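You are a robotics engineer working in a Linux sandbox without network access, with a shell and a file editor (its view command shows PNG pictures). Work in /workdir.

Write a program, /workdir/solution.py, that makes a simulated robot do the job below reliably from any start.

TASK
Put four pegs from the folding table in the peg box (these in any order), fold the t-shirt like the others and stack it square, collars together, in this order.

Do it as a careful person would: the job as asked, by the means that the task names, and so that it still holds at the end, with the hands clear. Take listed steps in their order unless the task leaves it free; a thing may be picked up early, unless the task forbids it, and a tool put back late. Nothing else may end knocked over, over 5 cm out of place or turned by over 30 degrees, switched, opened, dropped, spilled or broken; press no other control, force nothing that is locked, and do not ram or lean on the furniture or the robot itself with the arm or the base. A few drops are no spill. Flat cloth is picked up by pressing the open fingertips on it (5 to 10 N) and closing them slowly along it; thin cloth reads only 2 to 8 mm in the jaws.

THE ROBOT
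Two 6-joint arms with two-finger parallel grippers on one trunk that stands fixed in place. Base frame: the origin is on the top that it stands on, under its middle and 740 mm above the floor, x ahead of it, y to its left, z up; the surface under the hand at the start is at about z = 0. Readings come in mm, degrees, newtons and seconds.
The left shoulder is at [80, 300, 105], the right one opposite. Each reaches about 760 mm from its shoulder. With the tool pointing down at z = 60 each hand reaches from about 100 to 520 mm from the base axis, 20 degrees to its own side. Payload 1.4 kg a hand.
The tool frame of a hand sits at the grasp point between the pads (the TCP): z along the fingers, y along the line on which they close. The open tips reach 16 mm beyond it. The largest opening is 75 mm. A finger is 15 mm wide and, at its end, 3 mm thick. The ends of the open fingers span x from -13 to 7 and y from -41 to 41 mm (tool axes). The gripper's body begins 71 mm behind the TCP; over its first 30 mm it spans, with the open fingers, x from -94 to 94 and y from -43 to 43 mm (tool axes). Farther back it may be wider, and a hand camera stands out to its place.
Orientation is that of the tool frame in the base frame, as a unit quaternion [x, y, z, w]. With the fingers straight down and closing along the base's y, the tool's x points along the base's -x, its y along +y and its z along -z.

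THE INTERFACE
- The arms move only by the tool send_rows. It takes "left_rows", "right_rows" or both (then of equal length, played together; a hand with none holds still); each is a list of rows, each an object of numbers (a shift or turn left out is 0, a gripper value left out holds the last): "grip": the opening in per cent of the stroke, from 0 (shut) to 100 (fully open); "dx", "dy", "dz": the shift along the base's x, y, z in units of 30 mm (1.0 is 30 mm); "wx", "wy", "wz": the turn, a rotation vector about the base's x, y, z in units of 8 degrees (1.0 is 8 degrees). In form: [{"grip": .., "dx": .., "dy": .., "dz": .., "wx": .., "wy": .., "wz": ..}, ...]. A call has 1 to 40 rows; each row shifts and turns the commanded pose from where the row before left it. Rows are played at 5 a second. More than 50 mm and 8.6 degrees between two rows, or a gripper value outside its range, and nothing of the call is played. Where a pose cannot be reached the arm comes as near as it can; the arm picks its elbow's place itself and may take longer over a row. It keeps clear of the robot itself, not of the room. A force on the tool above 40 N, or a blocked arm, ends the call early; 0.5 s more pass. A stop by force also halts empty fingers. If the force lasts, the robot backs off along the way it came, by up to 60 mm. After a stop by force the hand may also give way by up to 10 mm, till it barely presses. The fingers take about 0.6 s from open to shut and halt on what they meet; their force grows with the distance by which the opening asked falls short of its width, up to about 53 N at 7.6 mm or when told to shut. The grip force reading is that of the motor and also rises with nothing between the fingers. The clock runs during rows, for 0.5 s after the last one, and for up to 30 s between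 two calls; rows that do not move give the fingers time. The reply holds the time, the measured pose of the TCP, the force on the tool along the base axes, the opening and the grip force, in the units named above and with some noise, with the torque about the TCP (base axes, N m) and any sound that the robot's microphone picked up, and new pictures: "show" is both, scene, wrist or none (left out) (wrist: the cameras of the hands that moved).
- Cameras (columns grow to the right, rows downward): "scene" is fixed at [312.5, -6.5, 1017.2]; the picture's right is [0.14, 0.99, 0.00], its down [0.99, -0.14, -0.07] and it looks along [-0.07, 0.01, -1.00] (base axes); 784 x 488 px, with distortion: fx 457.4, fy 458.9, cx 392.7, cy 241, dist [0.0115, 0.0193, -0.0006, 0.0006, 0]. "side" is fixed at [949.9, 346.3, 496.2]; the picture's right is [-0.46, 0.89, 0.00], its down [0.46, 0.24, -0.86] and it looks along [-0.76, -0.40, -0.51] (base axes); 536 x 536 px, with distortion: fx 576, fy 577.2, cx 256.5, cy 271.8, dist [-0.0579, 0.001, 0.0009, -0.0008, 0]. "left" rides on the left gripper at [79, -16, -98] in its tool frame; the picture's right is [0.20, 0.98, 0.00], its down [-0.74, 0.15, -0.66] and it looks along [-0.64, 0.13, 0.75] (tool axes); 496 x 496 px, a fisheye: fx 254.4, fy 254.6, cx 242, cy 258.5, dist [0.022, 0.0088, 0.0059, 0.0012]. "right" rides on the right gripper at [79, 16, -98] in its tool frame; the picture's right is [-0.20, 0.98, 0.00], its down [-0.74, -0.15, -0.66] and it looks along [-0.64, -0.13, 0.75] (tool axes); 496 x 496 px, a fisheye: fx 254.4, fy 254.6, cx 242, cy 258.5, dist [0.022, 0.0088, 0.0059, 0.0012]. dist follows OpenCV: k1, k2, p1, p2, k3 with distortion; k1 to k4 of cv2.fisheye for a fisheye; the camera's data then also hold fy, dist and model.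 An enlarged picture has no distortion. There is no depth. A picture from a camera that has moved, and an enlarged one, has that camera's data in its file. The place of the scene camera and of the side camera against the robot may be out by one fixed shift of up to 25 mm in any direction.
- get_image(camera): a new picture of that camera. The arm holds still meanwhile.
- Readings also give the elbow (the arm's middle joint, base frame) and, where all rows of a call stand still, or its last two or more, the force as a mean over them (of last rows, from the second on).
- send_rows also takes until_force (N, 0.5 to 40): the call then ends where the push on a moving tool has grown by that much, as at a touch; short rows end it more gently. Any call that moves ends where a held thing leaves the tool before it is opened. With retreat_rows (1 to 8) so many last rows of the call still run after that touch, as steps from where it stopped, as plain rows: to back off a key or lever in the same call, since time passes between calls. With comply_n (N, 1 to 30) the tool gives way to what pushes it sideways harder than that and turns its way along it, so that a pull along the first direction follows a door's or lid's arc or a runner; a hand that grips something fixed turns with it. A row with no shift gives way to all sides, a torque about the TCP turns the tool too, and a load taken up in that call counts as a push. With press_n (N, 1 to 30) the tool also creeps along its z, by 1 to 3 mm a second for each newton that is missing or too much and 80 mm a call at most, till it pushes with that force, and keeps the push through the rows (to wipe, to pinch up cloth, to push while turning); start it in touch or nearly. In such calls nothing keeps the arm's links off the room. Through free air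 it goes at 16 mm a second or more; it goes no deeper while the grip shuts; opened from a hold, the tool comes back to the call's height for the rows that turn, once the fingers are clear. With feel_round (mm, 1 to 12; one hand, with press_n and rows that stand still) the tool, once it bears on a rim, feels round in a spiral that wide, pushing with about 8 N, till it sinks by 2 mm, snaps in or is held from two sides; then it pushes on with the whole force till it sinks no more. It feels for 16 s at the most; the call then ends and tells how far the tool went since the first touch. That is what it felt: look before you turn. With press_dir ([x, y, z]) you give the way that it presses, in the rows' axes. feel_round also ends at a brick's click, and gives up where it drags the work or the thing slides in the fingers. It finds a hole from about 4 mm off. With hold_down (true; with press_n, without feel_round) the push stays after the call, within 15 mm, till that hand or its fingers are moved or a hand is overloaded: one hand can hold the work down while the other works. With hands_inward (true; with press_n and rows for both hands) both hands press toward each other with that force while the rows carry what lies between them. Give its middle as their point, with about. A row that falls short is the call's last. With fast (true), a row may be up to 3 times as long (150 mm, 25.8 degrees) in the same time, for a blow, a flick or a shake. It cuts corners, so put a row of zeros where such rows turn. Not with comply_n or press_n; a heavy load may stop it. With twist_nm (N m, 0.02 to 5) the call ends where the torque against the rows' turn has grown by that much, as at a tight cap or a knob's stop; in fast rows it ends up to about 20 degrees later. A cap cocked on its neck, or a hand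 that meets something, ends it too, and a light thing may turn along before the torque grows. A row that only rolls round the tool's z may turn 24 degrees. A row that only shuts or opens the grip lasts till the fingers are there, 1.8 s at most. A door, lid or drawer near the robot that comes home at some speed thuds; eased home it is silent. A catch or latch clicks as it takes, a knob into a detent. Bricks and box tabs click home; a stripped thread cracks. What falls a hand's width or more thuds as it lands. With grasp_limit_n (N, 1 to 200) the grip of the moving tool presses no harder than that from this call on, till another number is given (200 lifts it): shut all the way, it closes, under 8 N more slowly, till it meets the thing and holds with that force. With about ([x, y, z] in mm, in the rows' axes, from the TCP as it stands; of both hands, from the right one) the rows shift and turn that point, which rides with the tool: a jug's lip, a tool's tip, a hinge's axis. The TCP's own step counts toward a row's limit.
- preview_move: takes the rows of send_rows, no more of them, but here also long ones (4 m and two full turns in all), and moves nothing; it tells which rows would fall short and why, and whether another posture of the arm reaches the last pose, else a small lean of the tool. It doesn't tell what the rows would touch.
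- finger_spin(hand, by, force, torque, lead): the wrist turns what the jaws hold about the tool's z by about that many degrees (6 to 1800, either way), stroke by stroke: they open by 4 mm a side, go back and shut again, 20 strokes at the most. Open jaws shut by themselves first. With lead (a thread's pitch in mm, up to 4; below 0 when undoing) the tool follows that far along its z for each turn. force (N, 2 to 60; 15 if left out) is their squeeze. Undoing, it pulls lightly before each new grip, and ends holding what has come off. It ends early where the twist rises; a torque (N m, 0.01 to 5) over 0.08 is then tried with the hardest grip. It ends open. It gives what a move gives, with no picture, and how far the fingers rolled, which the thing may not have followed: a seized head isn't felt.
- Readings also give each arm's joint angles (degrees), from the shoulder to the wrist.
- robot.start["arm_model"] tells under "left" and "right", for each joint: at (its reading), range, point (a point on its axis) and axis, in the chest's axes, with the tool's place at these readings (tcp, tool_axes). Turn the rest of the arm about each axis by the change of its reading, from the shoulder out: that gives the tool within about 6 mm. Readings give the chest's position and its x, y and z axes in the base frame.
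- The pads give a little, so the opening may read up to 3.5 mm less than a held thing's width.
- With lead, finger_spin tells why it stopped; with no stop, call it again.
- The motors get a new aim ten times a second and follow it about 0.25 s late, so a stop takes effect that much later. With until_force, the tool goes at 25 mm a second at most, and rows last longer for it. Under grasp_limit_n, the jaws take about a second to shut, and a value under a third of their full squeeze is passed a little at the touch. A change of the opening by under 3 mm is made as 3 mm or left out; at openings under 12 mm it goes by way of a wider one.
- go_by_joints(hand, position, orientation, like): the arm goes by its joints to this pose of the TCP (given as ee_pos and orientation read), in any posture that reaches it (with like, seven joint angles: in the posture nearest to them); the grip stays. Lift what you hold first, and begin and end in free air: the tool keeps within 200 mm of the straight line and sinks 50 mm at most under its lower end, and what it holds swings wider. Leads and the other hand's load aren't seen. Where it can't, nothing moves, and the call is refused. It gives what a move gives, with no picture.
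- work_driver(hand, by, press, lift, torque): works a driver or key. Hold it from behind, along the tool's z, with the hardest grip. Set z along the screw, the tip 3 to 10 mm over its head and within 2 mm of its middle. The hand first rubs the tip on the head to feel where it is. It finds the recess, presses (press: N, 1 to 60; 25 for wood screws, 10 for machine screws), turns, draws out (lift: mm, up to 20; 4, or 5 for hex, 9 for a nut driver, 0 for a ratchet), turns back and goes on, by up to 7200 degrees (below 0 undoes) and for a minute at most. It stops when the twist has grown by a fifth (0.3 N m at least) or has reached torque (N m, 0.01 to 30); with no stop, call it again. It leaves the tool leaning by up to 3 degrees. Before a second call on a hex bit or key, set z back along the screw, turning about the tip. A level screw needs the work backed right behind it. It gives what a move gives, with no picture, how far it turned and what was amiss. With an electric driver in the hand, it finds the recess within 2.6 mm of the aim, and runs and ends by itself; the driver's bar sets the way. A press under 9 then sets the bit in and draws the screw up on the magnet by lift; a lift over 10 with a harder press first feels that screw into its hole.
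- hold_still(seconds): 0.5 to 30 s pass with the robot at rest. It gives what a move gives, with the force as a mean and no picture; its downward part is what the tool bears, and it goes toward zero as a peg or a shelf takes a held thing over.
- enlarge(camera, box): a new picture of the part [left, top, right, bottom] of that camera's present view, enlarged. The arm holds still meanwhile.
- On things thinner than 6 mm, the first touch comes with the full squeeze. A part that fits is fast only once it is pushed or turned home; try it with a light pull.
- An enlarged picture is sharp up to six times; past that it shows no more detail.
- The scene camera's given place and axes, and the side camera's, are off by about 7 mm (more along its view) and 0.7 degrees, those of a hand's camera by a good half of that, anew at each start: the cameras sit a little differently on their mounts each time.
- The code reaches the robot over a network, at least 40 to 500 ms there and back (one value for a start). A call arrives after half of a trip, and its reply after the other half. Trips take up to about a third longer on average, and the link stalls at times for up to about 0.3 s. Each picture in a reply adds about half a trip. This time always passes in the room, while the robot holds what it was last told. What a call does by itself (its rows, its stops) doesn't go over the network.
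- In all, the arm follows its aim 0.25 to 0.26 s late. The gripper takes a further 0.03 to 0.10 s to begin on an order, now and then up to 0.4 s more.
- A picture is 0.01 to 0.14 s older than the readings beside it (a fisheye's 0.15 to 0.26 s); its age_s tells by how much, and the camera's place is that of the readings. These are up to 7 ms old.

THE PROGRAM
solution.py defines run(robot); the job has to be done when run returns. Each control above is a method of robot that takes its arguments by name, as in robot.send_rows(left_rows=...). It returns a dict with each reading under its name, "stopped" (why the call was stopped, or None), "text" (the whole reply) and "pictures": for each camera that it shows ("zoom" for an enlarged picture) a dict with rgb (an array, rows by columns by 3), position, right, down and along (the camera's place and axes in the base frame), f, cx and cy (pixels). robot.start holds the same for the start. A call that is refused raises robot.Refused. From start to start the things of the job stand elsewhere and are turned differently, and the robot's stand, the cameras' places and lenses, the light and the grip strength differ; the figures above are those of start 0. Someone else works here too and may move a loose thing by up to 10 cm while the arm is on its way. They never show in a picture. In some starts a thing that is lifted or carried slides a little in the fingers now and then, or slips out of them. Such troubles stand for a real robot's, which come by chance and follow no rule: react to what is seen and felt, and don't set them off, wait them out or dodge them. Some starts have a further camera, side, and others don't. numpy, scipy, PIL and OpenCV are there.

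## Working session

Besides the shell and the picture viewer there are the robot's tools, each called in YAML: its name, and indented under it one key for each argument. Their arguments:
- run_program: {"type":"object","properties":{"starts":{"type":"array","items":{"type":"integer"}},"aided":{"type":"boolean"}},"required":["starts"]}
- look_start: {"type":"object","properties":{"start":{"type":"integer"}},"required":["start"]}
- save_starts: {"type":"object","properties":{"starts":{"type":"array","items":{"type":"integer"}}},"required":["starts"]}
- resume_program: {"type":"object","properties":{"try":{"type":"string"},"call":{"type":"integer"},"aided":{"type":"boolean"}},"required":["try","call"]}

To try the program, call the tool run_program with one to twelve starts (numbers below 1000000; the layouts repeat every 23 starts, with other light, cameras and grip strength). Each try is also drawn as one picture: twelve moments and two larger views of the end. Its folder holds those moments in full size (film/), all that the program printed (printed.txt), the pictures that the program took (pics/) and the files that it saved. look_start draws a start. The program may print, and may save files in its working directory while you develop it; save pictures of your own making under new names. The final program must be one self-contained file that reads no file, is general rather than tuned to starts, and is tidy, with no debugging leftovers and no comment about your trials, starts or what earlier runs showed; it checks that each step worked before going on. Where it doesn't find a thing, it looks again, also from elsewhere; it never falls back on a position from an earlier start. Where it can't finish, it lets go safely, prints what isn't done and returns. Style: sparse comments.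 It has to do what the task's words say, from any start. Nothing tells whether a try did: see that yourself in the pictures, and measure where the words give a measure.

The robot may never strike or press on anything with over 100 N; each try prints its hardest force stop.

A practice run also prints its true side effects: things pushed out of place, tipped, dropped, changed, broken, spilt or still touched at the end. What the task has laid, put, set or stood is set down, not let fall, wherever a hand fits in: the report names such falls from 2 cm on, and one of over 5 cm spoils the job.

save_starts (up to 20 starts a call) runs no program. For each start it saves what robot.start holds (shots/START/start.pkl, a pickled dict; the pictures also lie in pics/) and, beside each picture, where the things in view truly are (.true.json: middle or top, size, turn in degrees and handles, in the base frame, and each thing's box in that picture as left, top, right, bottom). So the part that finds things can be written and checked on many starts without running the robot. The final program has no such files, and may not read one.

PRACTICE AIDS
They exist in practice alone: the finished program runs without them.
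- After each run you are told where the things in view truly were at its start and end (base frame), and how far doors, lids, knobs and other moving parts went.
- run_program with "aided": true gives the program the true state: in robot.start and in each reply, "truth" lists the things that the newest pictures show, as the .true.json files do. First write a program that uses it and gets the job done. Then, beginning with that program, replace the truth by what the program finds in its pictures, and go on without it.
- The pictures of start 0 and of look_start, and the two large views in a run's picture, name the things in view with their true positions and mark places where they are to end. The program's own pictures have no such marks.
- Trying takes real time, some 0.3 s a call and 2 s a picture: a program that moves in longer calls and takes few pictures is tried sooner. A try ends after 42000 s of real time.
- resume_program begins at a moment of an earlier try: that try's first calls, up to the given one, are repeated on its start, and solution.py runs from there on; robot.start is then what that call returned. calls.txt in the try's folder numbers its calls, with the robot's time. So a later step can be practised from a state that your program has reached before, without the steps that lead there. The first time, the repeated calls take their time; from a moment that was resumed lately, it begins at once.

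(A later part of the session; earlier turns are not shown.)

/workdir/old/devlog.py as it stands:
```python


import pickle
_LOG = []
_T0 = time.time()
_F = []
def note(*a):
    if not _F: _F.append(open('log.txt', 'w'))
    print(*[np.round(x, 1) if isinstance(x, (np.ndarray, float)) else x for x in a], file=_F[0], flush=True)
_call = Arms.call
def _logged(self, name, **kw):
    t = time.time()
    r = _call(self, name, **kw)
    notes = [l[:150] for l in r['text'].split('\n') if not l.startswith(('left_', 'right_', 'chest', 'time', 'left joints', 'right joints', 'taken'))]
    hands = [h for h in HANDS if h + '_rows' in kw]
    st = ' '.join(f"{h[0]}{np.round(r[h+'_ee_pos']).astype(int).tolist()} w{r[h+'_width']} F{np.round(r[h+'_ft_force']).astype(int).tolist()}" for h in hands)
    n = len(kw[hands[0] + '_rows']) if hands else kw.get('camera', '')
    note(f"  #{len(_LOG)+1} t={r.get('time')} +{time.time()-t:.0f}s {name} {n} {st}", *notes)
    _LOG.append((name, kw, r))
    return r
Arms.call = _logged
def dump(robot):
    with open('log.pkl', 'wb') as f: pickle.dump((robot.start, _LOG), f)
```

View /workdir/tmp/a.png

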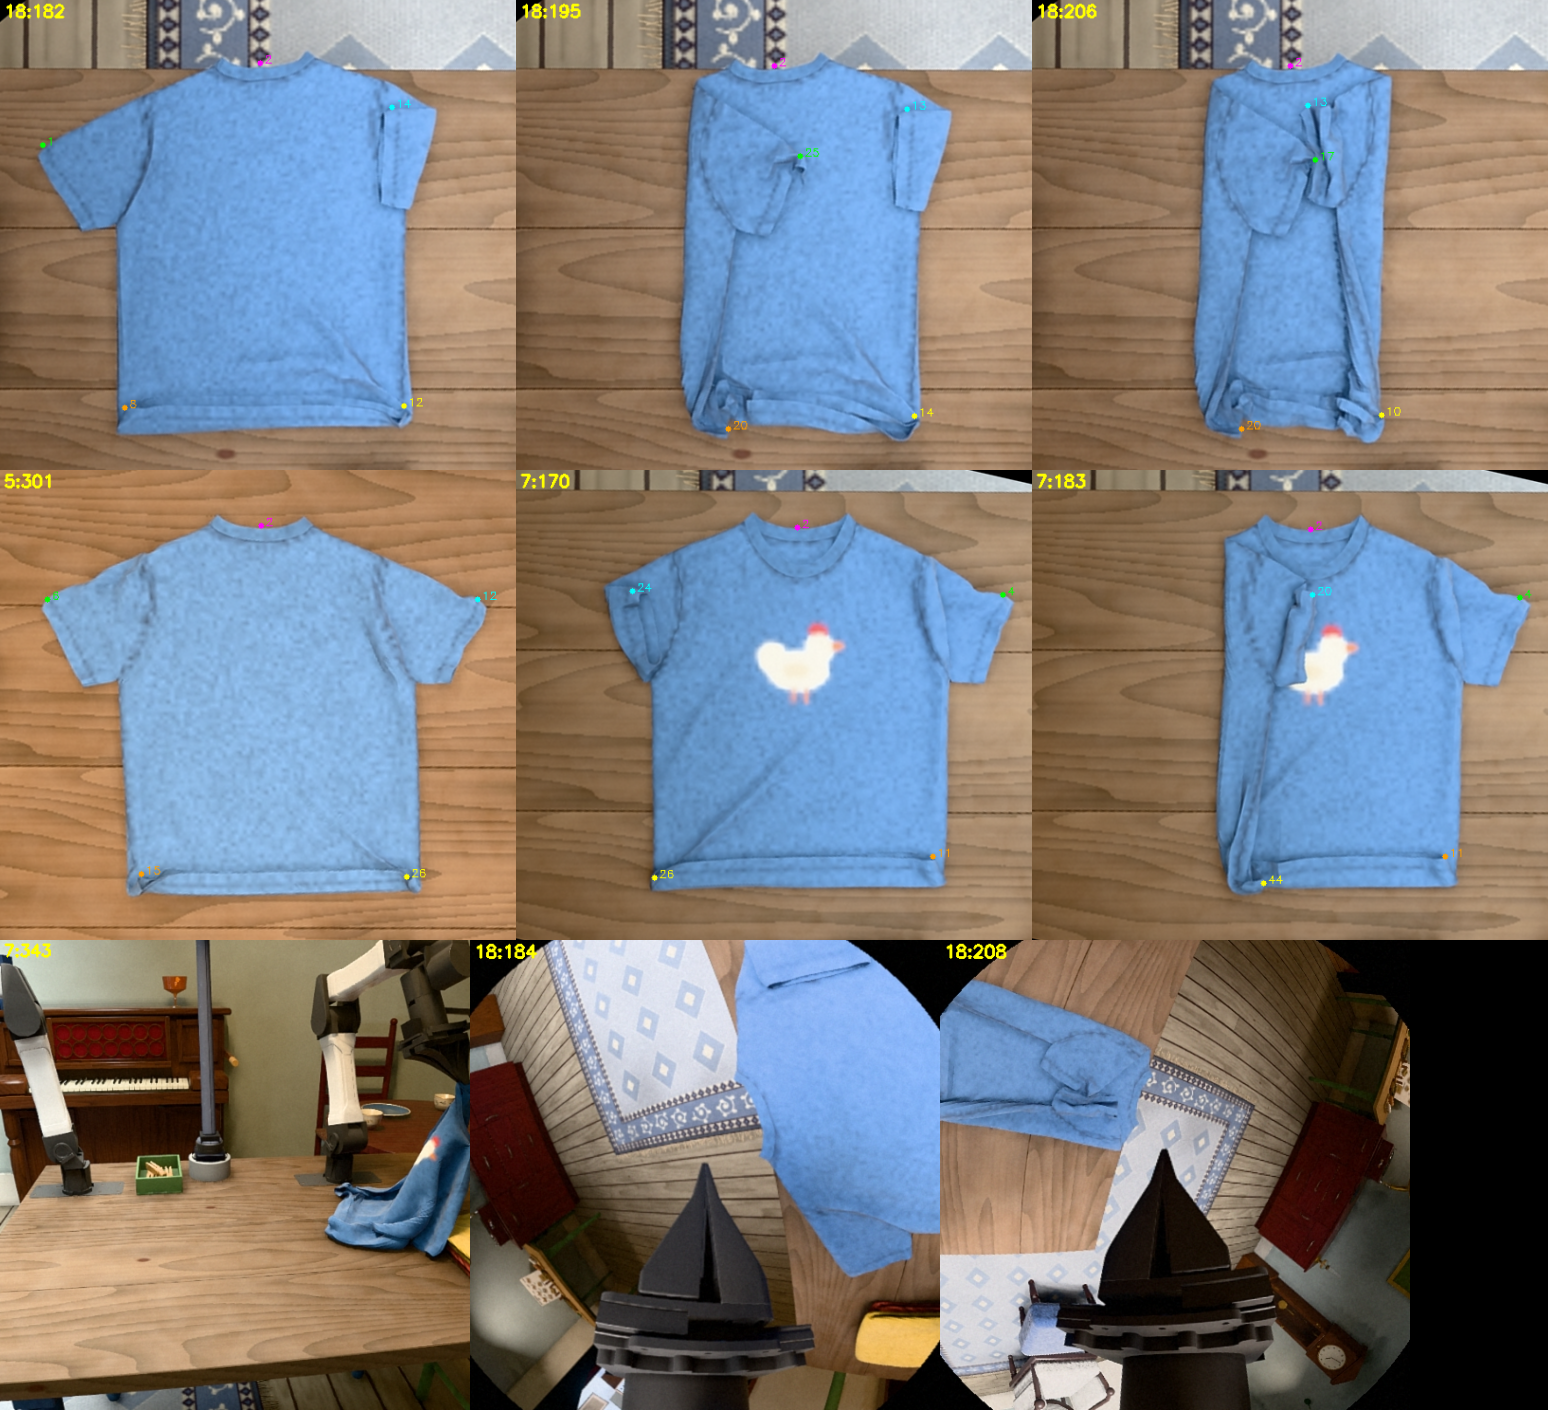

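```bash
cd /workdir && ls && wc -l src/*.py && cat build.sh && cat src/a_kin.py src/b_rig.py
```

```text
__pycache__
build.sh
old
pics
runs
shots
sim
solution.py
src
start0
tmp
  204 src/a_kin.py
  168 src/b_rig.py
  208 src/c_view.py
  132 src/d_things.py
   35 src/devlog.py
  278 src/e_pegs.py
   14 src/exp5.py
   51 src/exp6.py
   62 src/exp7.py
   90 src/f_shirt.py
  231 src/g_cloth.py
   83 src/h_fold.py
  145 src/i_pile.py
   61 src/j_stack.py
 1762 total
#!/bin/bash
# usage: build.sh expN  |  build.sh final
cd /workdir
if [ "$1" = final ]; then cat src/[a-j]_*.py src/z_run.py | grep -v '# dev$' > solution.py
else cat src/[a-j]_*.py src/devlog.py src/$1.py > solution.py; fi
python3 -m py_compile solution.py && wc -l solution.py
"""Puts the pegs in their box, then spreads, folds and stacks the t-shirt."""
import itertools
import math

import cv2
import numpy as np
from scipy import ndimage, optimize
from scipy.spatial.transform import Rotation as Rot

HANDS = ('left', 'right')
SIDE = {'left': 1.0, 'right': -1.0}
OTHER = {'left': 'right', 'right': 'left'}
UP = np.array([0.0, 0.0, 1.0])


class Failed(Exception):
    """A step that could not be completed."""


def unit(v):
    v = np.asarray(v, float)
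    return v / max(np.linalg.norm(v), 1e-9)


def dist(a, b):
    return float(np.linalg.norm(np.asarray(a, float) - np.asarray(b, float)))


def at(p, z):
    return np.array([p[0], p[1], z], float)


def heading(v):
    return math.degrees(math.atan2(v[1], v[0]))


def way(deg):
    return np.array([math.cos(math.radians(deg)), math.sin(math.radians(deg))])


def wrap(deg, period=360.0):
    return (deg + period / 2) % period - period / 2


def rot_z(deg):
    c, s = way(deg)
    return np.array([[c, -s, 0], [s, c, 0], [0, 0, 1]])


def rot_y(deg):
    c, s = way(deg)
    return np.array([[c, 0, s], [0, 1, 0], [-s, 0, c]])


def rot_x(deg):
    c, s = way(deg)
    return np.array([[1, 0, 0], [0, c, -s], [0, s, c]])


def rotation(vector):
    return cv2.Rodrigues(np.radians(np.asarray(vector, float)))[0]


def turn_between(A, B):
    return Rot.from_matrix(B @ A.T).as_rotvec(degrees=True)


def waypoint(p, z, yaw=0.0, lean=(0.0, 0.0)):
    """[x, y, z, yaw, lean x, lean y]: the jaws close across the yaw, the fingers point along the lean."""
    return np.array([p[0], p[1], z, yaw, lean[0], lean[1]], float)


def raised(w, z):
    return waypoint(w, z, w[3], w[4:])


def moved(w, start, goal):
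    """A waypoint that rides along from one pose (centre, heading) to another."""
    spin = rot_z(goal[1] - start[1])[:2, :2]
    return waypoint(goal[0] + spin @ (w[:2] - start[0]), w[2], w[3] + goal[1] - start[1], spin @ w[4:])


def attitude(w):
    toward = heading(w[4:])
    return rot_z(toward) @ rot_y(180 - math.hypot(w[4], w[5])) @ rot_z(toward - w[3])


def tip_drop(w, opening):
    """How far the lowest point of the fingertips lies under the TCP."""
    down = -attitude(w)[2]
    return 16 * down[2] + 6 * abs(down[0]) + (opening / 2 + 2) * abs(down[1])


class Arm:
    """Kinematics of one arm, with the measured errors of its joints, its camera mount and its place."""
    UPPER, FORE, WRIST, BEND = 264.1, 252.2, 74.1, 13.76
    TOOL = np.array([44.0, 0.0, 166.2])
    LOW = np.array([-148.0, -88, 30, -88, 2, -118])
    HIGH = np.array([173.0, 118, 175, 88, 178, 118])

    def __init__(self, hand):
        self.side = SIDE[hand]
        self.base = np.array([60.0, 300.0 * self.side])
        self.errors = np.zeros(18)

    def joints(self, p, R):
        w = p - R @ self.TOOL - at(self.base, 105.0)
        az = math.atan2(w[1], w[0])
        out = np.array([math.cos(az), math.sin(az), 0.0])
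        z = R[:, 2]
        pitch = (math.atan2(z @ out, z[2]) + 1) % (2 * math.pi) - 1
        swing = math.asin(max(-1.0, min(1.0, z[1] * out[0] - z[0] * out[1])))
        r = math.hypot(w[0], w[1]) - 20 - self.WRIST * math.sin(pitch)
        h = w[2] - self.WRIST * math.cos(pitch)
        c = max(-1.0, min(1.0, (r * r + h * h - self.UPPER ** 2 - self.FORE ** 2) / (2 * self.UPPER * self.FORE)))
        elbow = math.acos(c)
        q2 = math.degrees(math.atan2(r, h) - math.atan2(self.FORE * math.sin(elbow), self.UPPER + self.FORE * c))
        q3 = math.degrees(elbow) + self.BEND
        x0 = out * math.cos(pitch) - UP * math.sin(pitch)
        roll = math.atan2(-R[:, 1] @ x0, R[:, 0] @ x0)
        return np.array([-self.side * math.degrees(az), q2, q3, math.degrees(pitch) - q2 - q3,
                         90 + self.side * math.degrees(swing), -self.side * math.degrees(roll)])

    def links(self, q):
        """Upper arm, forearm and wrist link as (up, out) vectors."""
        return np.array([self.UPPER * way(q[1]), self.FORE * way(q[1] + q[2] - self.BEND), self.WRIST * way(sum(q[1:4]))])

    def pose(self, q):
        up, out = self.links(q).sum(0)
        az = -self.side * q[0]
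        R = rot_z(az) @ rot_y(sum(q[1:4])) @ rot_x(self.side * (90 - q[4])) @ rot_z(-self.side * q[5])
        return at(self.base + (20 + out) * way(az), 105 + up) + R @ self.TOOL, R

    def slack(self, q):
        """True less read joint angles: fixed offsets, and sag that grows with the lever."""
        levers = np.cumsum((self.links(q)[:, 1] * (1, 1, 1.8))[::-1])[::-1]
        slack = self.errors[:6].copy()
        slack[1:4] += self.errors[6:9] * (levers - (300, 150, 60)) / 300
        return slack

    def true_pose(self, p, R):
        q = self.joints(p, R)
        nominal, true = self.pose(q), self.pose(q + self.slack(q))
        return p + true[0] - nominal[0] + self.errors[15:], true[1] @ nominal[1].T @ R

    def order(self, w):
        """The pose to command so that the tool truly comes to a waypoint."""
        q = self.joints(w[:3] - self.errors[15:], attitude(w))
        return self.pose(q - self.slack(q - self.slack(q)))

    def margin(self, w):
        q = self.joints(w[:3] - self.errors[15:], attitude(w))
        if q[2] < self.BEND + 1:
            return -99.0
        q = q - self.slack(q)
        return min((q - self.LOW).min(), (self.HIGH - q).min())

    def radial(self, p):
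        return heading(p[:2] - self.base)

    def span(self, p):
        return dist(p[:2], self.base)

    def fitted(self, w, room=3.0):
        """The waypoint, leaned outward as far as the arm needs; None if out of reach."""
        out = np.r_[0, 0, 0, 0, unit(w[:2] - self.base)]
        for extra in range(0, 130, 3):
            if self.margin(w + extra * out) > room:
                return w + extra * out
        return None

    def within(self, w, room=3.0):
        """The nearest waypoint that the arm can take."""
        w = np.array(w, float)
        for _ in range(25):
            fit = self.fitted(w, room)
            if fit is not None:
                return fit
            w[:3] += 15 * unit(at(self.base + 380 * unit(w[:2] - self.base), 200) - w[:3])
            w[3] += np.clip(self.radial(w) - w[3], -4, 4)
        return w

    def yaws(self, p, closing):
        """The yaws within the wrist's range with which the jaws close along a heading."""
        az = self.radial(p)
        roll = wrap(closing + 90 - az, 180)
        return [az + r for r in (roll, roll - math.copysign(180, roll)) if abs(r) < 112]

    def describe(self, p, R):
        lean = math.degrees(math.acos(max(-1.0, min(1.0, -R[2, 2])))) * unit(R[:2, 2])
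        flat = attitude(waypoint(p, 0, 0, lean)).T @ R
        az = self.radial(p)
        return waypoint(p, p[2], az + wrap(-heading(flat[:, 0]) - az), lean)

    def route(self, start, end, height):
        """Up, round the arm's own base and over to above the end."""
        start, end = raised(start, max(start[2], height)), raised(end, max(end[2], height))
        path = []
        for t in np.linspace(0, 1, 5):
            w = start + t * (end - start)
            az = self.radial(start) + t * (self.radial(end) - self.radial(start))
            w[:2] = self.base + (self.span(start) + t * (self.span(end) - self.span(start))) * way(az)
            path.append(w)
        return path


class Rig:
    """Plays paths of true waypoints as rows and keeps track of the commanded poses."""

    def __init__(self, robot):
        self.robot = robot
        self.last = robot.start
        self.arms = {hand: Arm(hand) for hand in HANDS}
        self.aim, self.sent = {}, {}
        self.scene_error = np.zeros(6)
        self.homes = {hand: self.reading(hand) for hand in HANDS}
        for hand in HANDS:
            self.sync(hand)

    def call(self, name, **args):
        reply = getattr(self.robot, name)(**args)
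        if 'left_ee_pos' in reply:
            self.last = reply
        return reply

    def reading(self, hand):
        return np.array(self.last[hand + '_ee_pos'], float), Rot.from_quat(self.last[hand + '_orientation']).as_matrix()

    def pos(self, hand):
        return self.arms[hand].true_pose(*self.reading(hand))[0]

    def width(self, hand):
        return float(self.last[hand + '_width'])

    def sync(self, hand, pose=None):
        self.sent[hand] = pose or self.reading(hand)
        self.aim[hand] = self.arms[hand].describe(*self.arms[hand].true_pose(*self.sent[hand]))

    def here(self, hand, z=None, shift=(0.0, 0.0)):
        w = self.aim[hand]
        return waypoint(w[:2] + shift, w[2] if z is None else z, w[3], w[4:])

    def track(self, paths, speeds):
        """Cuts paths with equally many waypoints into rows; also tells the row at which each leg begins."""
        knots = {h: [self.aim[h]] + [self.arms[h].within(w) for w in np.atleast_2d(p)] for h, p in paths.items()}
        track = {h: [k[0]] for h, k in knots.items()}
        lead, begins = next(iter(paths)), []
        for i, speed in enumerate(np.broadcast_to(speeds, len(knots[lead]) - 1)):
            begins.append(len(track[lead]) - 1)
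            limit = (135.0, 23.0) if speed > 230 else (47.0, 8.0)
            count = max(self.steps(k[i], k[i + 1], speed / 5, min(limit[1], max(8.0, speed / 22))) for k in knots.values())
            for j in range(1, count + 1):
                goal = {h: self.arms[h].within(k[i] + (k[i + 1] - k[i]) * j / count, 1.5) for h, k in knots.items()}
                parts = max(self.steps(track[h][-1], goal[h], *limit) for h in knots)
                for h in knots:
                    track[h] += list(np.linspace(track[h][-1], goal[h], parts + 1)[1:])
        return {h: t[1:] for h, t in track.items()}, begins

    @staticmethod
    def steps(a, b, length, angle):
        turn = max(np.linalg.norm(turn_between(attitude(a), attitude(b))), abs(b[3] - a[3]))
        return max(1, math.ceil(max(dist(a[:3], b[:3]) / length, turn / angle)))

    def rows(self, hand, poses):
        rows = []
        for (p, R), (q, S) in zip([self.sent[hand]] + poses, poses):
            values = np.r_[(q - p) / 30, turn_between(R, S) / 8]
            rows.append(dict(zip(('dx', 'dy', 'dz', 'wx', 'wy', 'wz'), map(float, values))))
        return rows

    def move(self, paths, speed=230.0, opening=None, rest=0, **options):
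        """Follows the paths; speed and opening (mm) may be given per leg. Returns whether all rows ran."""
        track, begins = self.track(paths, speed)
        orders = {row: w for row, w in zip(begins, opening if isinstance(opening, list) else [opening]) if w is not None}
        return self.play({h: t + t[-1:] * rest for h, t in track.items()}, orders, **options)

    def play(self, track, orders, **options):
        poses = {h: [self.arms[h].order(w) for w in t] for h, t in track.items()}
        rows = {h: self.rows(h, p) for h, p in poses.items()}
        for hand, (i, opening) in itertools.product(rows, orders.items()):
            rows[hand][i]['grip'] = float(np.clip(opening / 0.75, 0, 100))
        sizes = np.array([[math.hypot(r['dx'], r['dy'], r['dz']) * 30 / 49.8, math.hypot(r['wx'], r['wy'], r['wz']) * 8 / 8.55]
                          for hand_rows in rows.values() for r in hand_rows])
        if sizes.max() > 1:
            options['fast'] = True
        for first in range(0, len(sizes) // len(rows), 40):
            reply = self.call('send_rows', **{h + '_rows': r[first:first + 40] for h, r in rows.items()}, **options)
            cut_short = bool(reply.get('stopped')) or 'approached as far' in reply.get('text', '')
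            for hand in rows:
                last = min(first + 40, len(rows[hand])) - 1
                self.aim[hand], self.sent[hand] = track[hand][last], poses[hand][last]
                if cut_short:
                    self.sync(hand)
            if cut_short:
                return False
        return True

    def jaws(self, hand, opening, **options):
        return self.move({hand: self.here(hand)}, opening=opening, **options)

    def travel(self, goals, height=150.0, **options):
        """Goes over everything on the table to the goals."""
        for _ in range(3):
            paths = {h: self.arms[h].route(self.aim[h], w, height) + [w] for h, w in goals.items()}
            if self.move(paths, speed=430, **options):
                return True
        return False

    def park(self, hands=HANDS):
        goals = {h: waypoint((115, 600 * SIDE[h]), 200, 80 * SIDE[h]) for h in hands}
        goals = {h: w for h, w in goals.items() if dist(self.aim[h][:3], w[:3]) > 25}
        if goals:
            self.travel(goals, rest=1)
        for hand in goals:
            if dist(self.reading(hand)[0], self.sent[hand][0]) > 5:
                self.sync(hand)

    def can_follow(self, paths):
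        """Whether the arms, coming from where they are, take these waypoints without meeting the robot."""
        rows = {}
        for hand, path in paths.items():
            arm = self.arms[hand]
            path = arm.route(self.aim[hand], path[0], 150.0)[1:] + list(path)
            rows[hand + '_rows'] = self.rows(hand, [arm.order(arm.within(w)) for w in path])
        try:
            return 'fall short' not in self.call('preview_move', **rows)['text']
        except self.robot.Refused:
            return False

    def scene_view(self, region=None):
        """A picture of the scene camera, enlarged to a region's corners where those are given."""
        picture = self.robot.start['pictures']['scene']
        if region is not None:
            pixels = View(picture).moved(self.scene_error).pixels(np.c_[region, np.zeros(len(region))])
            size = np.array(picture['rgb'].shape[1::-1]) - 1
            box = np.r_[np.clip(pixels.min(0), 0, size - 80), np.clip(pixels.max(0), 80, size)]
            picture = self.call('enlarge', camera='scene', box=[int(v) for v in box])['pictures']['zoom']
        else:
            picture = self.call('get_image', camera='scene')['pictures']['scene']
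        return View(picture).moved(self.scene_error)

    def wrist_view(self, hand):
        picture = self.call('get_image', camera=hand)['pictures'][hand]
        view = View(picture)
        view.hide_gripper(*self.reading(hand), self.width(hand))
        return view.on_arm(self.arms[hand], *self.reading(hand))

    def peek(self, point, radius, hands=HANDS):
        """A wrist picture of a round patch of the table, from as straight above as an arm can manage."""
        ring = np.array([at(point + radius * way(a), 20) for a in range(0, 360, 30)])
        options = []
        for hand in hands:
            arm, picture = self.arms[hand], self.robot.start['pictures'][hand]
            p, R = self.homes[hand]
            lens = View(picture)
            lens.hide_gripper(p, R, 0)
            az = arm.radial(point)
            for back, z, roll in itertools.product(range(-120, 281, 50), (160, 230, 300), (0, 45, -45, 90, -90)):
                w = arm.fitted(waypoint(point - back * way(az), z, az + roll))
                if w is None or arm.span(point) - back < 210 or dist(w[:2], (0, 0)) < 200:
                    continue
                turn = attitude(w) @ R.T
                view = View(picture, w[:3] + turn @ (lens.place - p), turn @ lens.axes)
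                u, v = np.clip(view.pixels(ring), 0, len(lens.clear) - 1).astype(int).T
                missed = np.mean((lens.clear[v, u] == 0) | (np.minimum(u, v) < 8) | (np.maximum(u, v) > len(lens.clear) - 9))
                options.append((np.sum((ring - view.place) ** 2, 1).max() / view.place[2] ** 1.5 * (1 + 12 * missed), hand, w))
        if not options:
            return None
        _, hand, w = min(options, key=lambda option: option[0])
        self.park([OTHER[hand]])
        self.travel({hand: w}, opening=0, rest=1)
        return self.wrist_view(hand)
```

```bash
cd /workdir && cat src/f_shirt.py src/g_cloth.py
```

```text
HALF_SHIRT = np.array([(0, 155), (255, 162), (250, 190), (320, 250), (365, 162), (400, 55), (388, 30), (384, 0)], float)
SHIRT = np.vstack([HALF_SHIRT, HALF_SHIRT[-2::-1] * (1, -1)])
SHIRT_LENGTH = 400.0


class Frame:
    """Coordinates along a heading (s) and to the left of it (u)."""

    def __init__(self, origin, head):
        self.origin, self.head = np.array(origin, float), head
        self.axes = np.array([way(head), way(head + 90)])

    def __call__(self, *su):
        return self.origin + np.squeeze(su) @ self.axes

    def of(self, points):
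        return (points - self.origin) @ self.axes.T


def blue_in(view, table, z=4.0):
    rgb, seen = view.plan(z)
    r, g, b = cv2.split(rgb)
    return grown(grown(seen & table & (b > 1.2 * r) & (b > 1.05 * g), -2), 2), seen


def shirt_mask(view, table, z=4.0):
    return ndimage.binary_fill_holes(largest(blue_in(view, table, z)[0]))


def outline(mask, tolerance=0.0):
    contour = max(cv2.findContours(mask.astype(np.uint8), cv2.RETR_EXTERNAL, cv2.CHAIN_APPROX_NONE)[0], key=len)
    return place_of((cv2.approxPolyDP(contour, tolerance / CELL, True) if tolerance else contour)[:, 0, ::-1])


def depth_in(mask):
    """Distance from the mask's edge, negative outside."""
    inner, outer = (cv2.distanceTransform(m.astype(np.uint8), cv2.DIST_L2, 5) for m in (mask, ~mask))
    return CELL * np.where(mask, inner - 0.5, 0.5 - outer)


def along(corners, step=10.0):
    return np.vstack([np.linspace(a, b, max(2, int(dist(a, b) / step))) for a, b in zip(corners, corners[1:])])


def inward(mask, point):
    points = GRID[mask]
    return unit(points[np.linalg.norm(points - point, axis=1) < 45].mean(0) - point)


def loose_end(mask):
    """The point of a heap that sticks out most."""
    rim = outline(mask)
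    thin = sample(cv2.GaussianBlur(mask.astype(np.float32), (0, 0), 14), rim)
    return rim[np.argmax(np.linalg.norm(rim - GRID[mask].mean(0), axis=1) - 300 * thin)]


def find_hem(mask):
    """Frame in the middle of the hem, heading for the collar, and the hem's corners; None if no hem shows."""
    depth, found = depth_in(mask), []
    for left, right in itertools.permutations(outline(mask, 6), 2):
        half = dist(left, right) / 2
        if 120 < half < 170:
            hem = Frame((left + right) / 2, heading(left - right) - 90)
            misfit = sample(depth, hem(along([(110, half), (0, half), (0, -half), (110, -half)])))
            if sample(depth, hem([(70, 0)] * 2))[0] > 40:
                found.append((np.sqrt(np.mean(misfit ** 2)) + 0.12 * abs(half - 153), hem, left, right))
    best = min(found, key=lambda option: option[0], default=None)
    note('hem', best and (best[0], best[1].origin, best[1].head, dist(*best[2:])))  # dev
    return best[1:] if best and best[0] < 10 else None


def register(mask, frame, half_width=(-200, 200)):
    """The frame moved so that the shirt's pattern, as far as it lies within half_width, fits the outline."""
    pattern = along(np.vstack([SHIRT[-1:], SHIRT]))
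    pattern = pattern[(pattern[:, 1] > half_width[0]) & (pattern[:, 1] < half_width[1])]
    pattern = pattern[(pattern[:, 0] < 220) | (np.abs(pattern[:, 1]) < 110)]
    depth = depth_in(mask)
    fit = optimize.least_squares(lambda x: sample(depth, Frame(frame.origin + x[:2] - 100, frame.head + (x[2] - 100) / 3)(pattern)),
                                 np.full(3, 100.0), diff_step=0.01, loss='soft_l1', f_scale=3).x - 100
    return Frame(frame.origin + fit[:2], frame.head + fit[2] / 3)


def flaws(mask, hem):
    """How far the outline falls short of the spread shirt's body, and how far it sticks out at hem and collar."""
    body = along(np.array([(345, 140), (365, 140), (400, 55), (384, 0), (400, -55), (365, -140), (345, -140)], float))
    sides = along(np.array([(225, 160), (3, 152), (3, -152), (225, -160)], float))
    s = hem.of(outline(mask))[:, 0]
    return -sample(depth_in(mask), hem(np.vstack([body, sides]))).min(), max(-s.min(), s.max() - SHIRT_LENGTH)


JAW = 35.0
TURNS = (0, 20, -20, 40, -40, 65, -65, 90)


class Spoilt(Exception):
    """A move with the cloth went wrong; the shirt has to be looked at anew."""


class Cloth:
    """Seeing, pinching and laying the shirt."""

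    def __init__(self, bench):
        self.bench, self.rig = bench, bench.rig
        self.frame = self.choose_frame()
        self.misses = 0

    def choose_frame(self):
        """Where the spread shirt lies clear of pile, table edge and trunk, and within reach of both hands."""
        bench, arms = self.bench, self.rig.arms
        free = bench.table & ~filled(rectangle(*bench.pile)) & (GRID[..., 0] > 105)
        room = depth_in(free)
        seen = View(self.rig.robot.start['pictures']['scene']).moved(self.rig.scene_error).plan()[1].astype(np.float32)
        shirt, swept = along(SHIRT, 30), along(np.array([(70, 240), (400, 200), (440, 0), (400, -200), (70, -240)], float), 30)

        def cost(frame):
            excess = [2 * (20 - sample(room, frame(shirt)).min()), -sample(room, frame(swept)).min()]
            for hand, arm in arms.items():
                side = SIDE[hand]
                across = frame(15, -140 * side)
                pole = abs(arm.base @ way(heading(across - arm.base) + 90))
                excess += [1.5 * (182 - arm.span(frame(15, 140 * side))), 0.4 * (arm.span(across) - 490), 2 * (130 - pole),
                           0.4 * (arm.span(frame(320, -50 * side)) - 570), 0.7 * (arm.span(frame(450, 140 * side)) - 610)]
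            return np.sum(np.maximum(excess, 0) ** 2) + 3 * abs(frame.head) + 600 * (1 - sample(seen, frame(shirt)).mean())

        frames = [Frame((x, y), head) for x in range(140, 261, 12) for y in range(-160, 81, 12) for head in range(-40, 41, 5)]
        best = min(frames, key=cost)
        note('frame', best.origin, best.head, cost(best))  # dev
        return best

    def see(self):
        """The shirt's mask on the table, pieced together from as many pictures as it takes."""
        view = self.bench.look(self.frame([(-50, -300), (-50, 300), (470, 300), (470, -300)]))
        cloth, known = np.zeros((2, *GRID.shape[:2]), bool)
        spots = [np.array(spot, float) for spot in SEARCH_SPOTS]
        for attempt in range(10):
            if view is not None:
                blue, seen = blue_in(view, self.bench.table)
                seen = grown(seen, -4)
                cloth |= blue & seen & ~known
                known |= seen
            mask = ndimage.binary_fill_holes(largest(cloth))
            cut = grown(mask, 6) & ~known & self.bench.table
            if mask.sum() > 3000 and (cut.sum() < 15 or attempt > 4):
                note('mask', np.packbits(mask))  # dev
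                return mask
            if attempt == 0:
                view = self.rig.scene_view()
            else:
                view = self.rig.peek(GRID[largest(cut)].mean(0) if mask.sum() > 500 and cut.any() else spots.pop(0), 130)
        raise Failed('the t-shirt was not found')

    def pinches(self, hand, p, closing, strictness=0.3):
        """(cost, waypoint) of the ways to pinch at p, closing as nearly as may be along a heading."""
        options = [(0.6 * cost + strictness * abs(turn), w) for turn in TURNS
                   for cost, w in self.bench.grips(hand, p, closing + turn, JAW, 0, (0, 6, -6, 12, -12))[:4]]
        return sorted(options, key=lambda option: option[0])

    def tip_pinches(self, hand, mask, tip):
        into = inward(mask, tip)
        return self.pinches(hand, tip + (18 + 4 * self.misses) * into, heading(into))

    def choose(self, options, onward=lambda grips: {h: [] for h in grips}):
        """The cheapest of the hands' pinches that can be made together and carried on; None if there is none."""
        sets = sorted(itertools.product(*(o[:14] for o in options.values())), key=lambda both: sum(o[0] for o in both))
        refused = {hand: [] for hand in options}
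        previews = 0
        for both in sets:
            grips = {hand: w for hand, (_, w) in zip(options, both)}
            if any(w is other for h, w in grips.items() for other in refused[h]):
                continue
            paths = {h: [raised(w, 80), w] + onward(grips)[h] for h, w in grips.items()}
            if self.rig.can_follow(paths):
                return grips
            for hand in grips:
                if not self.rig.can_follow({hand: paths[hand][:2]}):
                    refused[hand].append(grips[hand])
            previews += 1
            if previews > 20:
                break
        return None

    def pinch(self, grips, creep=None):
        """Presses the open fingertips on the cloth and closes them slowly, shifting by creep meanwhile."""
        rig = self.rig
        note('pinch', grips)  # dev
        rig.park([hand for hand in HANDS if hand not in grips])
        rig.travel({h: raised(w, 85) for h, w in grips.items()}, opening=JAW)
        rig.move({h: [raised(w, w[2] + 24), raised(w, w[2] - 9 - 2 * self.misses)] for h, w in grips.items()}, speed=[150, 58])
        lacking = {h: np.clip(8 - (rig.pos(h)[2] - rig.aim[h][2]), 0, 8) for h in grips}
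        note('lacking', lacking)  # dev
        rig.play({h: [rig.here(h, rig.aim[h][2] - lacking[h] + wiggle, share * creep[h] if creep else (0, 0))
                      for share, wiggle in ((0, -1.2), (0.3, 0), (0.55, -1.2), (0.8, 0), (1, -1.2))] for h in grips},
                 {1: 27, 2: 19, 3: 12, 4: 0})
        if not self.holding(grips):
            self.misses = min(self.misses + 1, 3)
            self.let_go(grips)
            raise Spoilt('a pinch came up empty')
        self.misses = 0

    def holding(self, hands):
        return all(self.rig.width(hand) > 1.0 for hand in hands)

    def let_go(self, hands, shifts=None):
        rig = self.rig
        rig.move({h: [rig.here(h, None, shifts[h] if shifts else (0, 0)), rig.here(h, rig.aim[h][2] + 20, shifts[h] if shifts else (0, 0)),
                      rig.here(h, 140)] for h in hands}, speed=[20, 60, 300], opening=[26, None, None])

    def carry(self, paths, speed=230.0, **options):
        """Moves the held cloth; after a slip or a stop it is laid down."""
        if self.rig.move(paths, speed, **options) and self.holding(paths):
            return
        note('carry failed', self.rig.last['text'][:200])  # dev
        held = [hand for hand in paths if self.holding([hand])]
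        for hand in paths:
            if hand not in held[:1]:
                if hand in held:
                    self.rig.move({h: self.rig.here(h, 40) for h in held}, speed=150)
                self.let_go([hand])
                self.rig.park([hand])
        if held and self.rig.aim[held[0]][2] > 60:
            self.rig.move({held[0]: self.over(held[0], self.frame(200, 0), 30)}, speed=150)
        if held:
            self.let_go(held[:1])
        raise Spoilt('the cloth slipped or the arm was stopped')

    def over(self, hand, p, z, yaw=None):
        az = self.rig.arms[hand].radial(p)
        return waypoint(p, z, az if yaw is None else az + np.clip(yaw - az, -95, 95))

    def lay_line(self, mask, tip):
        """Lifts the shirt by a tip and lays it out long, with that tip on the right."""
        options = {hand: self.tip_pinches(hand, mask, tip) for hand in HANDS}
        hands = sorted((h for h in HANDS if options[h]), key=lambda h: options[h][0][0])
        grips = next(filter(None, (self.choose({hand: options[hand]}) for hand in hands)), None)
        if grips is None:
            raise Spoilt('the tip is out of reach')
        self.pinch(grips)
        hand, = grips
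        start, end = self.frame([(30, 190), (320, -235)] if hand == 'right' else [(320, 220), (70, -210)])
        self.carry({hand: [self.rig.here(hand, 130), self.over(hand, (grips[hand][:2] * 3 + start) / 4, 400), self.over(hand, start, 560)]}, 320)
        self.carry({hand: [self.over(hand, start, 520), self.over(hand, end + 0.06 * (start - end), 50), self.over(hand, end, 24)]}, [230, 230, 110])
        self.let_go([hand])
        return [end]

    def lay_pair(self, mask, tips, drop):
        """Hangs the shirt taut from two tips and lays it toward the trunk; drop is the length that hangs down."""
        rig, frame = self.rig, self.frame
        tips = dict(zip(HANDS, sorted(tips, key=lambda tip: -frame.of(tip)[1])))
        grips = self.choose({hand: self.tip_pinches(hand, mask, tip) for hand, tip in tips.items()})
        if grips is None:
            raise Spoilt('the tips are out of reach')
        span = grips['left'][:2] - grips['right'][:2]
        gap, turn = float(np.linalg.norm(span)) - 10, wrap(frame.head + 90 - heading(span))

        def both(s, z):
            return {h: self.over(h, frame(s, SIDE[h] * gap / 2), z, grips[h][3] + turn) for h in HANDS}

        def path(*stations):
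            return {h: [both(*station)[h] for station in stations] for h in HANDS}

        self.pinch(grips)
        self.carry({h: [rig.here(h, 120), both(270, drop + 60)[h]] for h in HANDS}, 300)
        slack = gap - dist(rig.pos('left'), rig.pos('right'))
        widest, step = (300, 12) if drop > 380 else (480, 24)
        while gap + step < widest:
            gap += step
            self.carry(both(270, drop + 60))
            lag = gap - dist(rig.pos('left'), rig.pos('right')) - slack
            note('stretch', gap, lag, slack)  # dev
            if lag > 7:
                gap -= lag
                break
        near = next(s for s in range(15, 200, 5) if all(rig.arms[h].span(w) > 182 for h, w in both(s, 0).items()))
        far = next(s for s in range(int(near + drop + 90), 200, -5)
                   if all(rig.arms[h].fitted(w) is not None for h, w in both(s, drop + 25).items()))
        note('lay', gap, near, far)  # dev
        self.carry(path((far, drop + 25), (near + 45, 50), (near, 22)), [260, 230, 110])
        self.let_go(HANDS)
        return [w[:2] for w in both(near, 0).values()]

    def next_tips(self, mask, held):
        """The point that hung lowest, and the former hold farther from it."""
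        rim = outline(mask)
        if len(held) == 1:
            new = rim[np.argmax(np.linalg.norm(rim - held[0], axis=1))]
        else:
            new = rim[np.argmax(self.frame.of(rim)[:, 0])]
        old = max(held, key=lambda p: dist(p, new))
        offsets = np.linalg.norm(rim - old, axis=1)
        close = rim[offsets < offsets.min() + 35]
        return new, close[np.argmax(np.linalg.norm(close - new, axis=1))]

    def front_up(self, hem):
        return False

    def spread(self):
        """Opens the shirt out on its front, with the collar away from the trunk. Returns its mask and hem frame."""
        held, pairs = [], 0
        for attempt in range(11):
            mask = self.see()
            hem = find_hem(mask)
            try:
                if hem:
                    fit = register(mask, hem[0])
                    short, excess = flaws(mask, fit)
                    note('open', short, excess, fit.origin, fit.head)  # dev
                    placed = dist(fit.origin, self.frame.origin) < 45 and abs(wrap(fit.head - self.frame.head)) < 12
                    if placed and short < 30 + 4 * attempt and excess < 25 + 4 * attempt and not self.front_up(fit):
                        return mask, fit
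                    held, pairs = self.lay_pair(mask, hem[1:], SHIRT_LENGTH), 0
                elif held and pairs < 4:
                    held, pairs = self.lay_pair(mask, self.next_tips(mask, held), 335), pairs + 1
                else:
                    held, pairs = self.lay_line(mask, loose_end(mask)), 0
            except Spoilt as trouble:
                note('spoilt', trouble)  # dev
                if not self.misses:
                    held = []
        raise Failed('the t-shirt could not be spread out')
```

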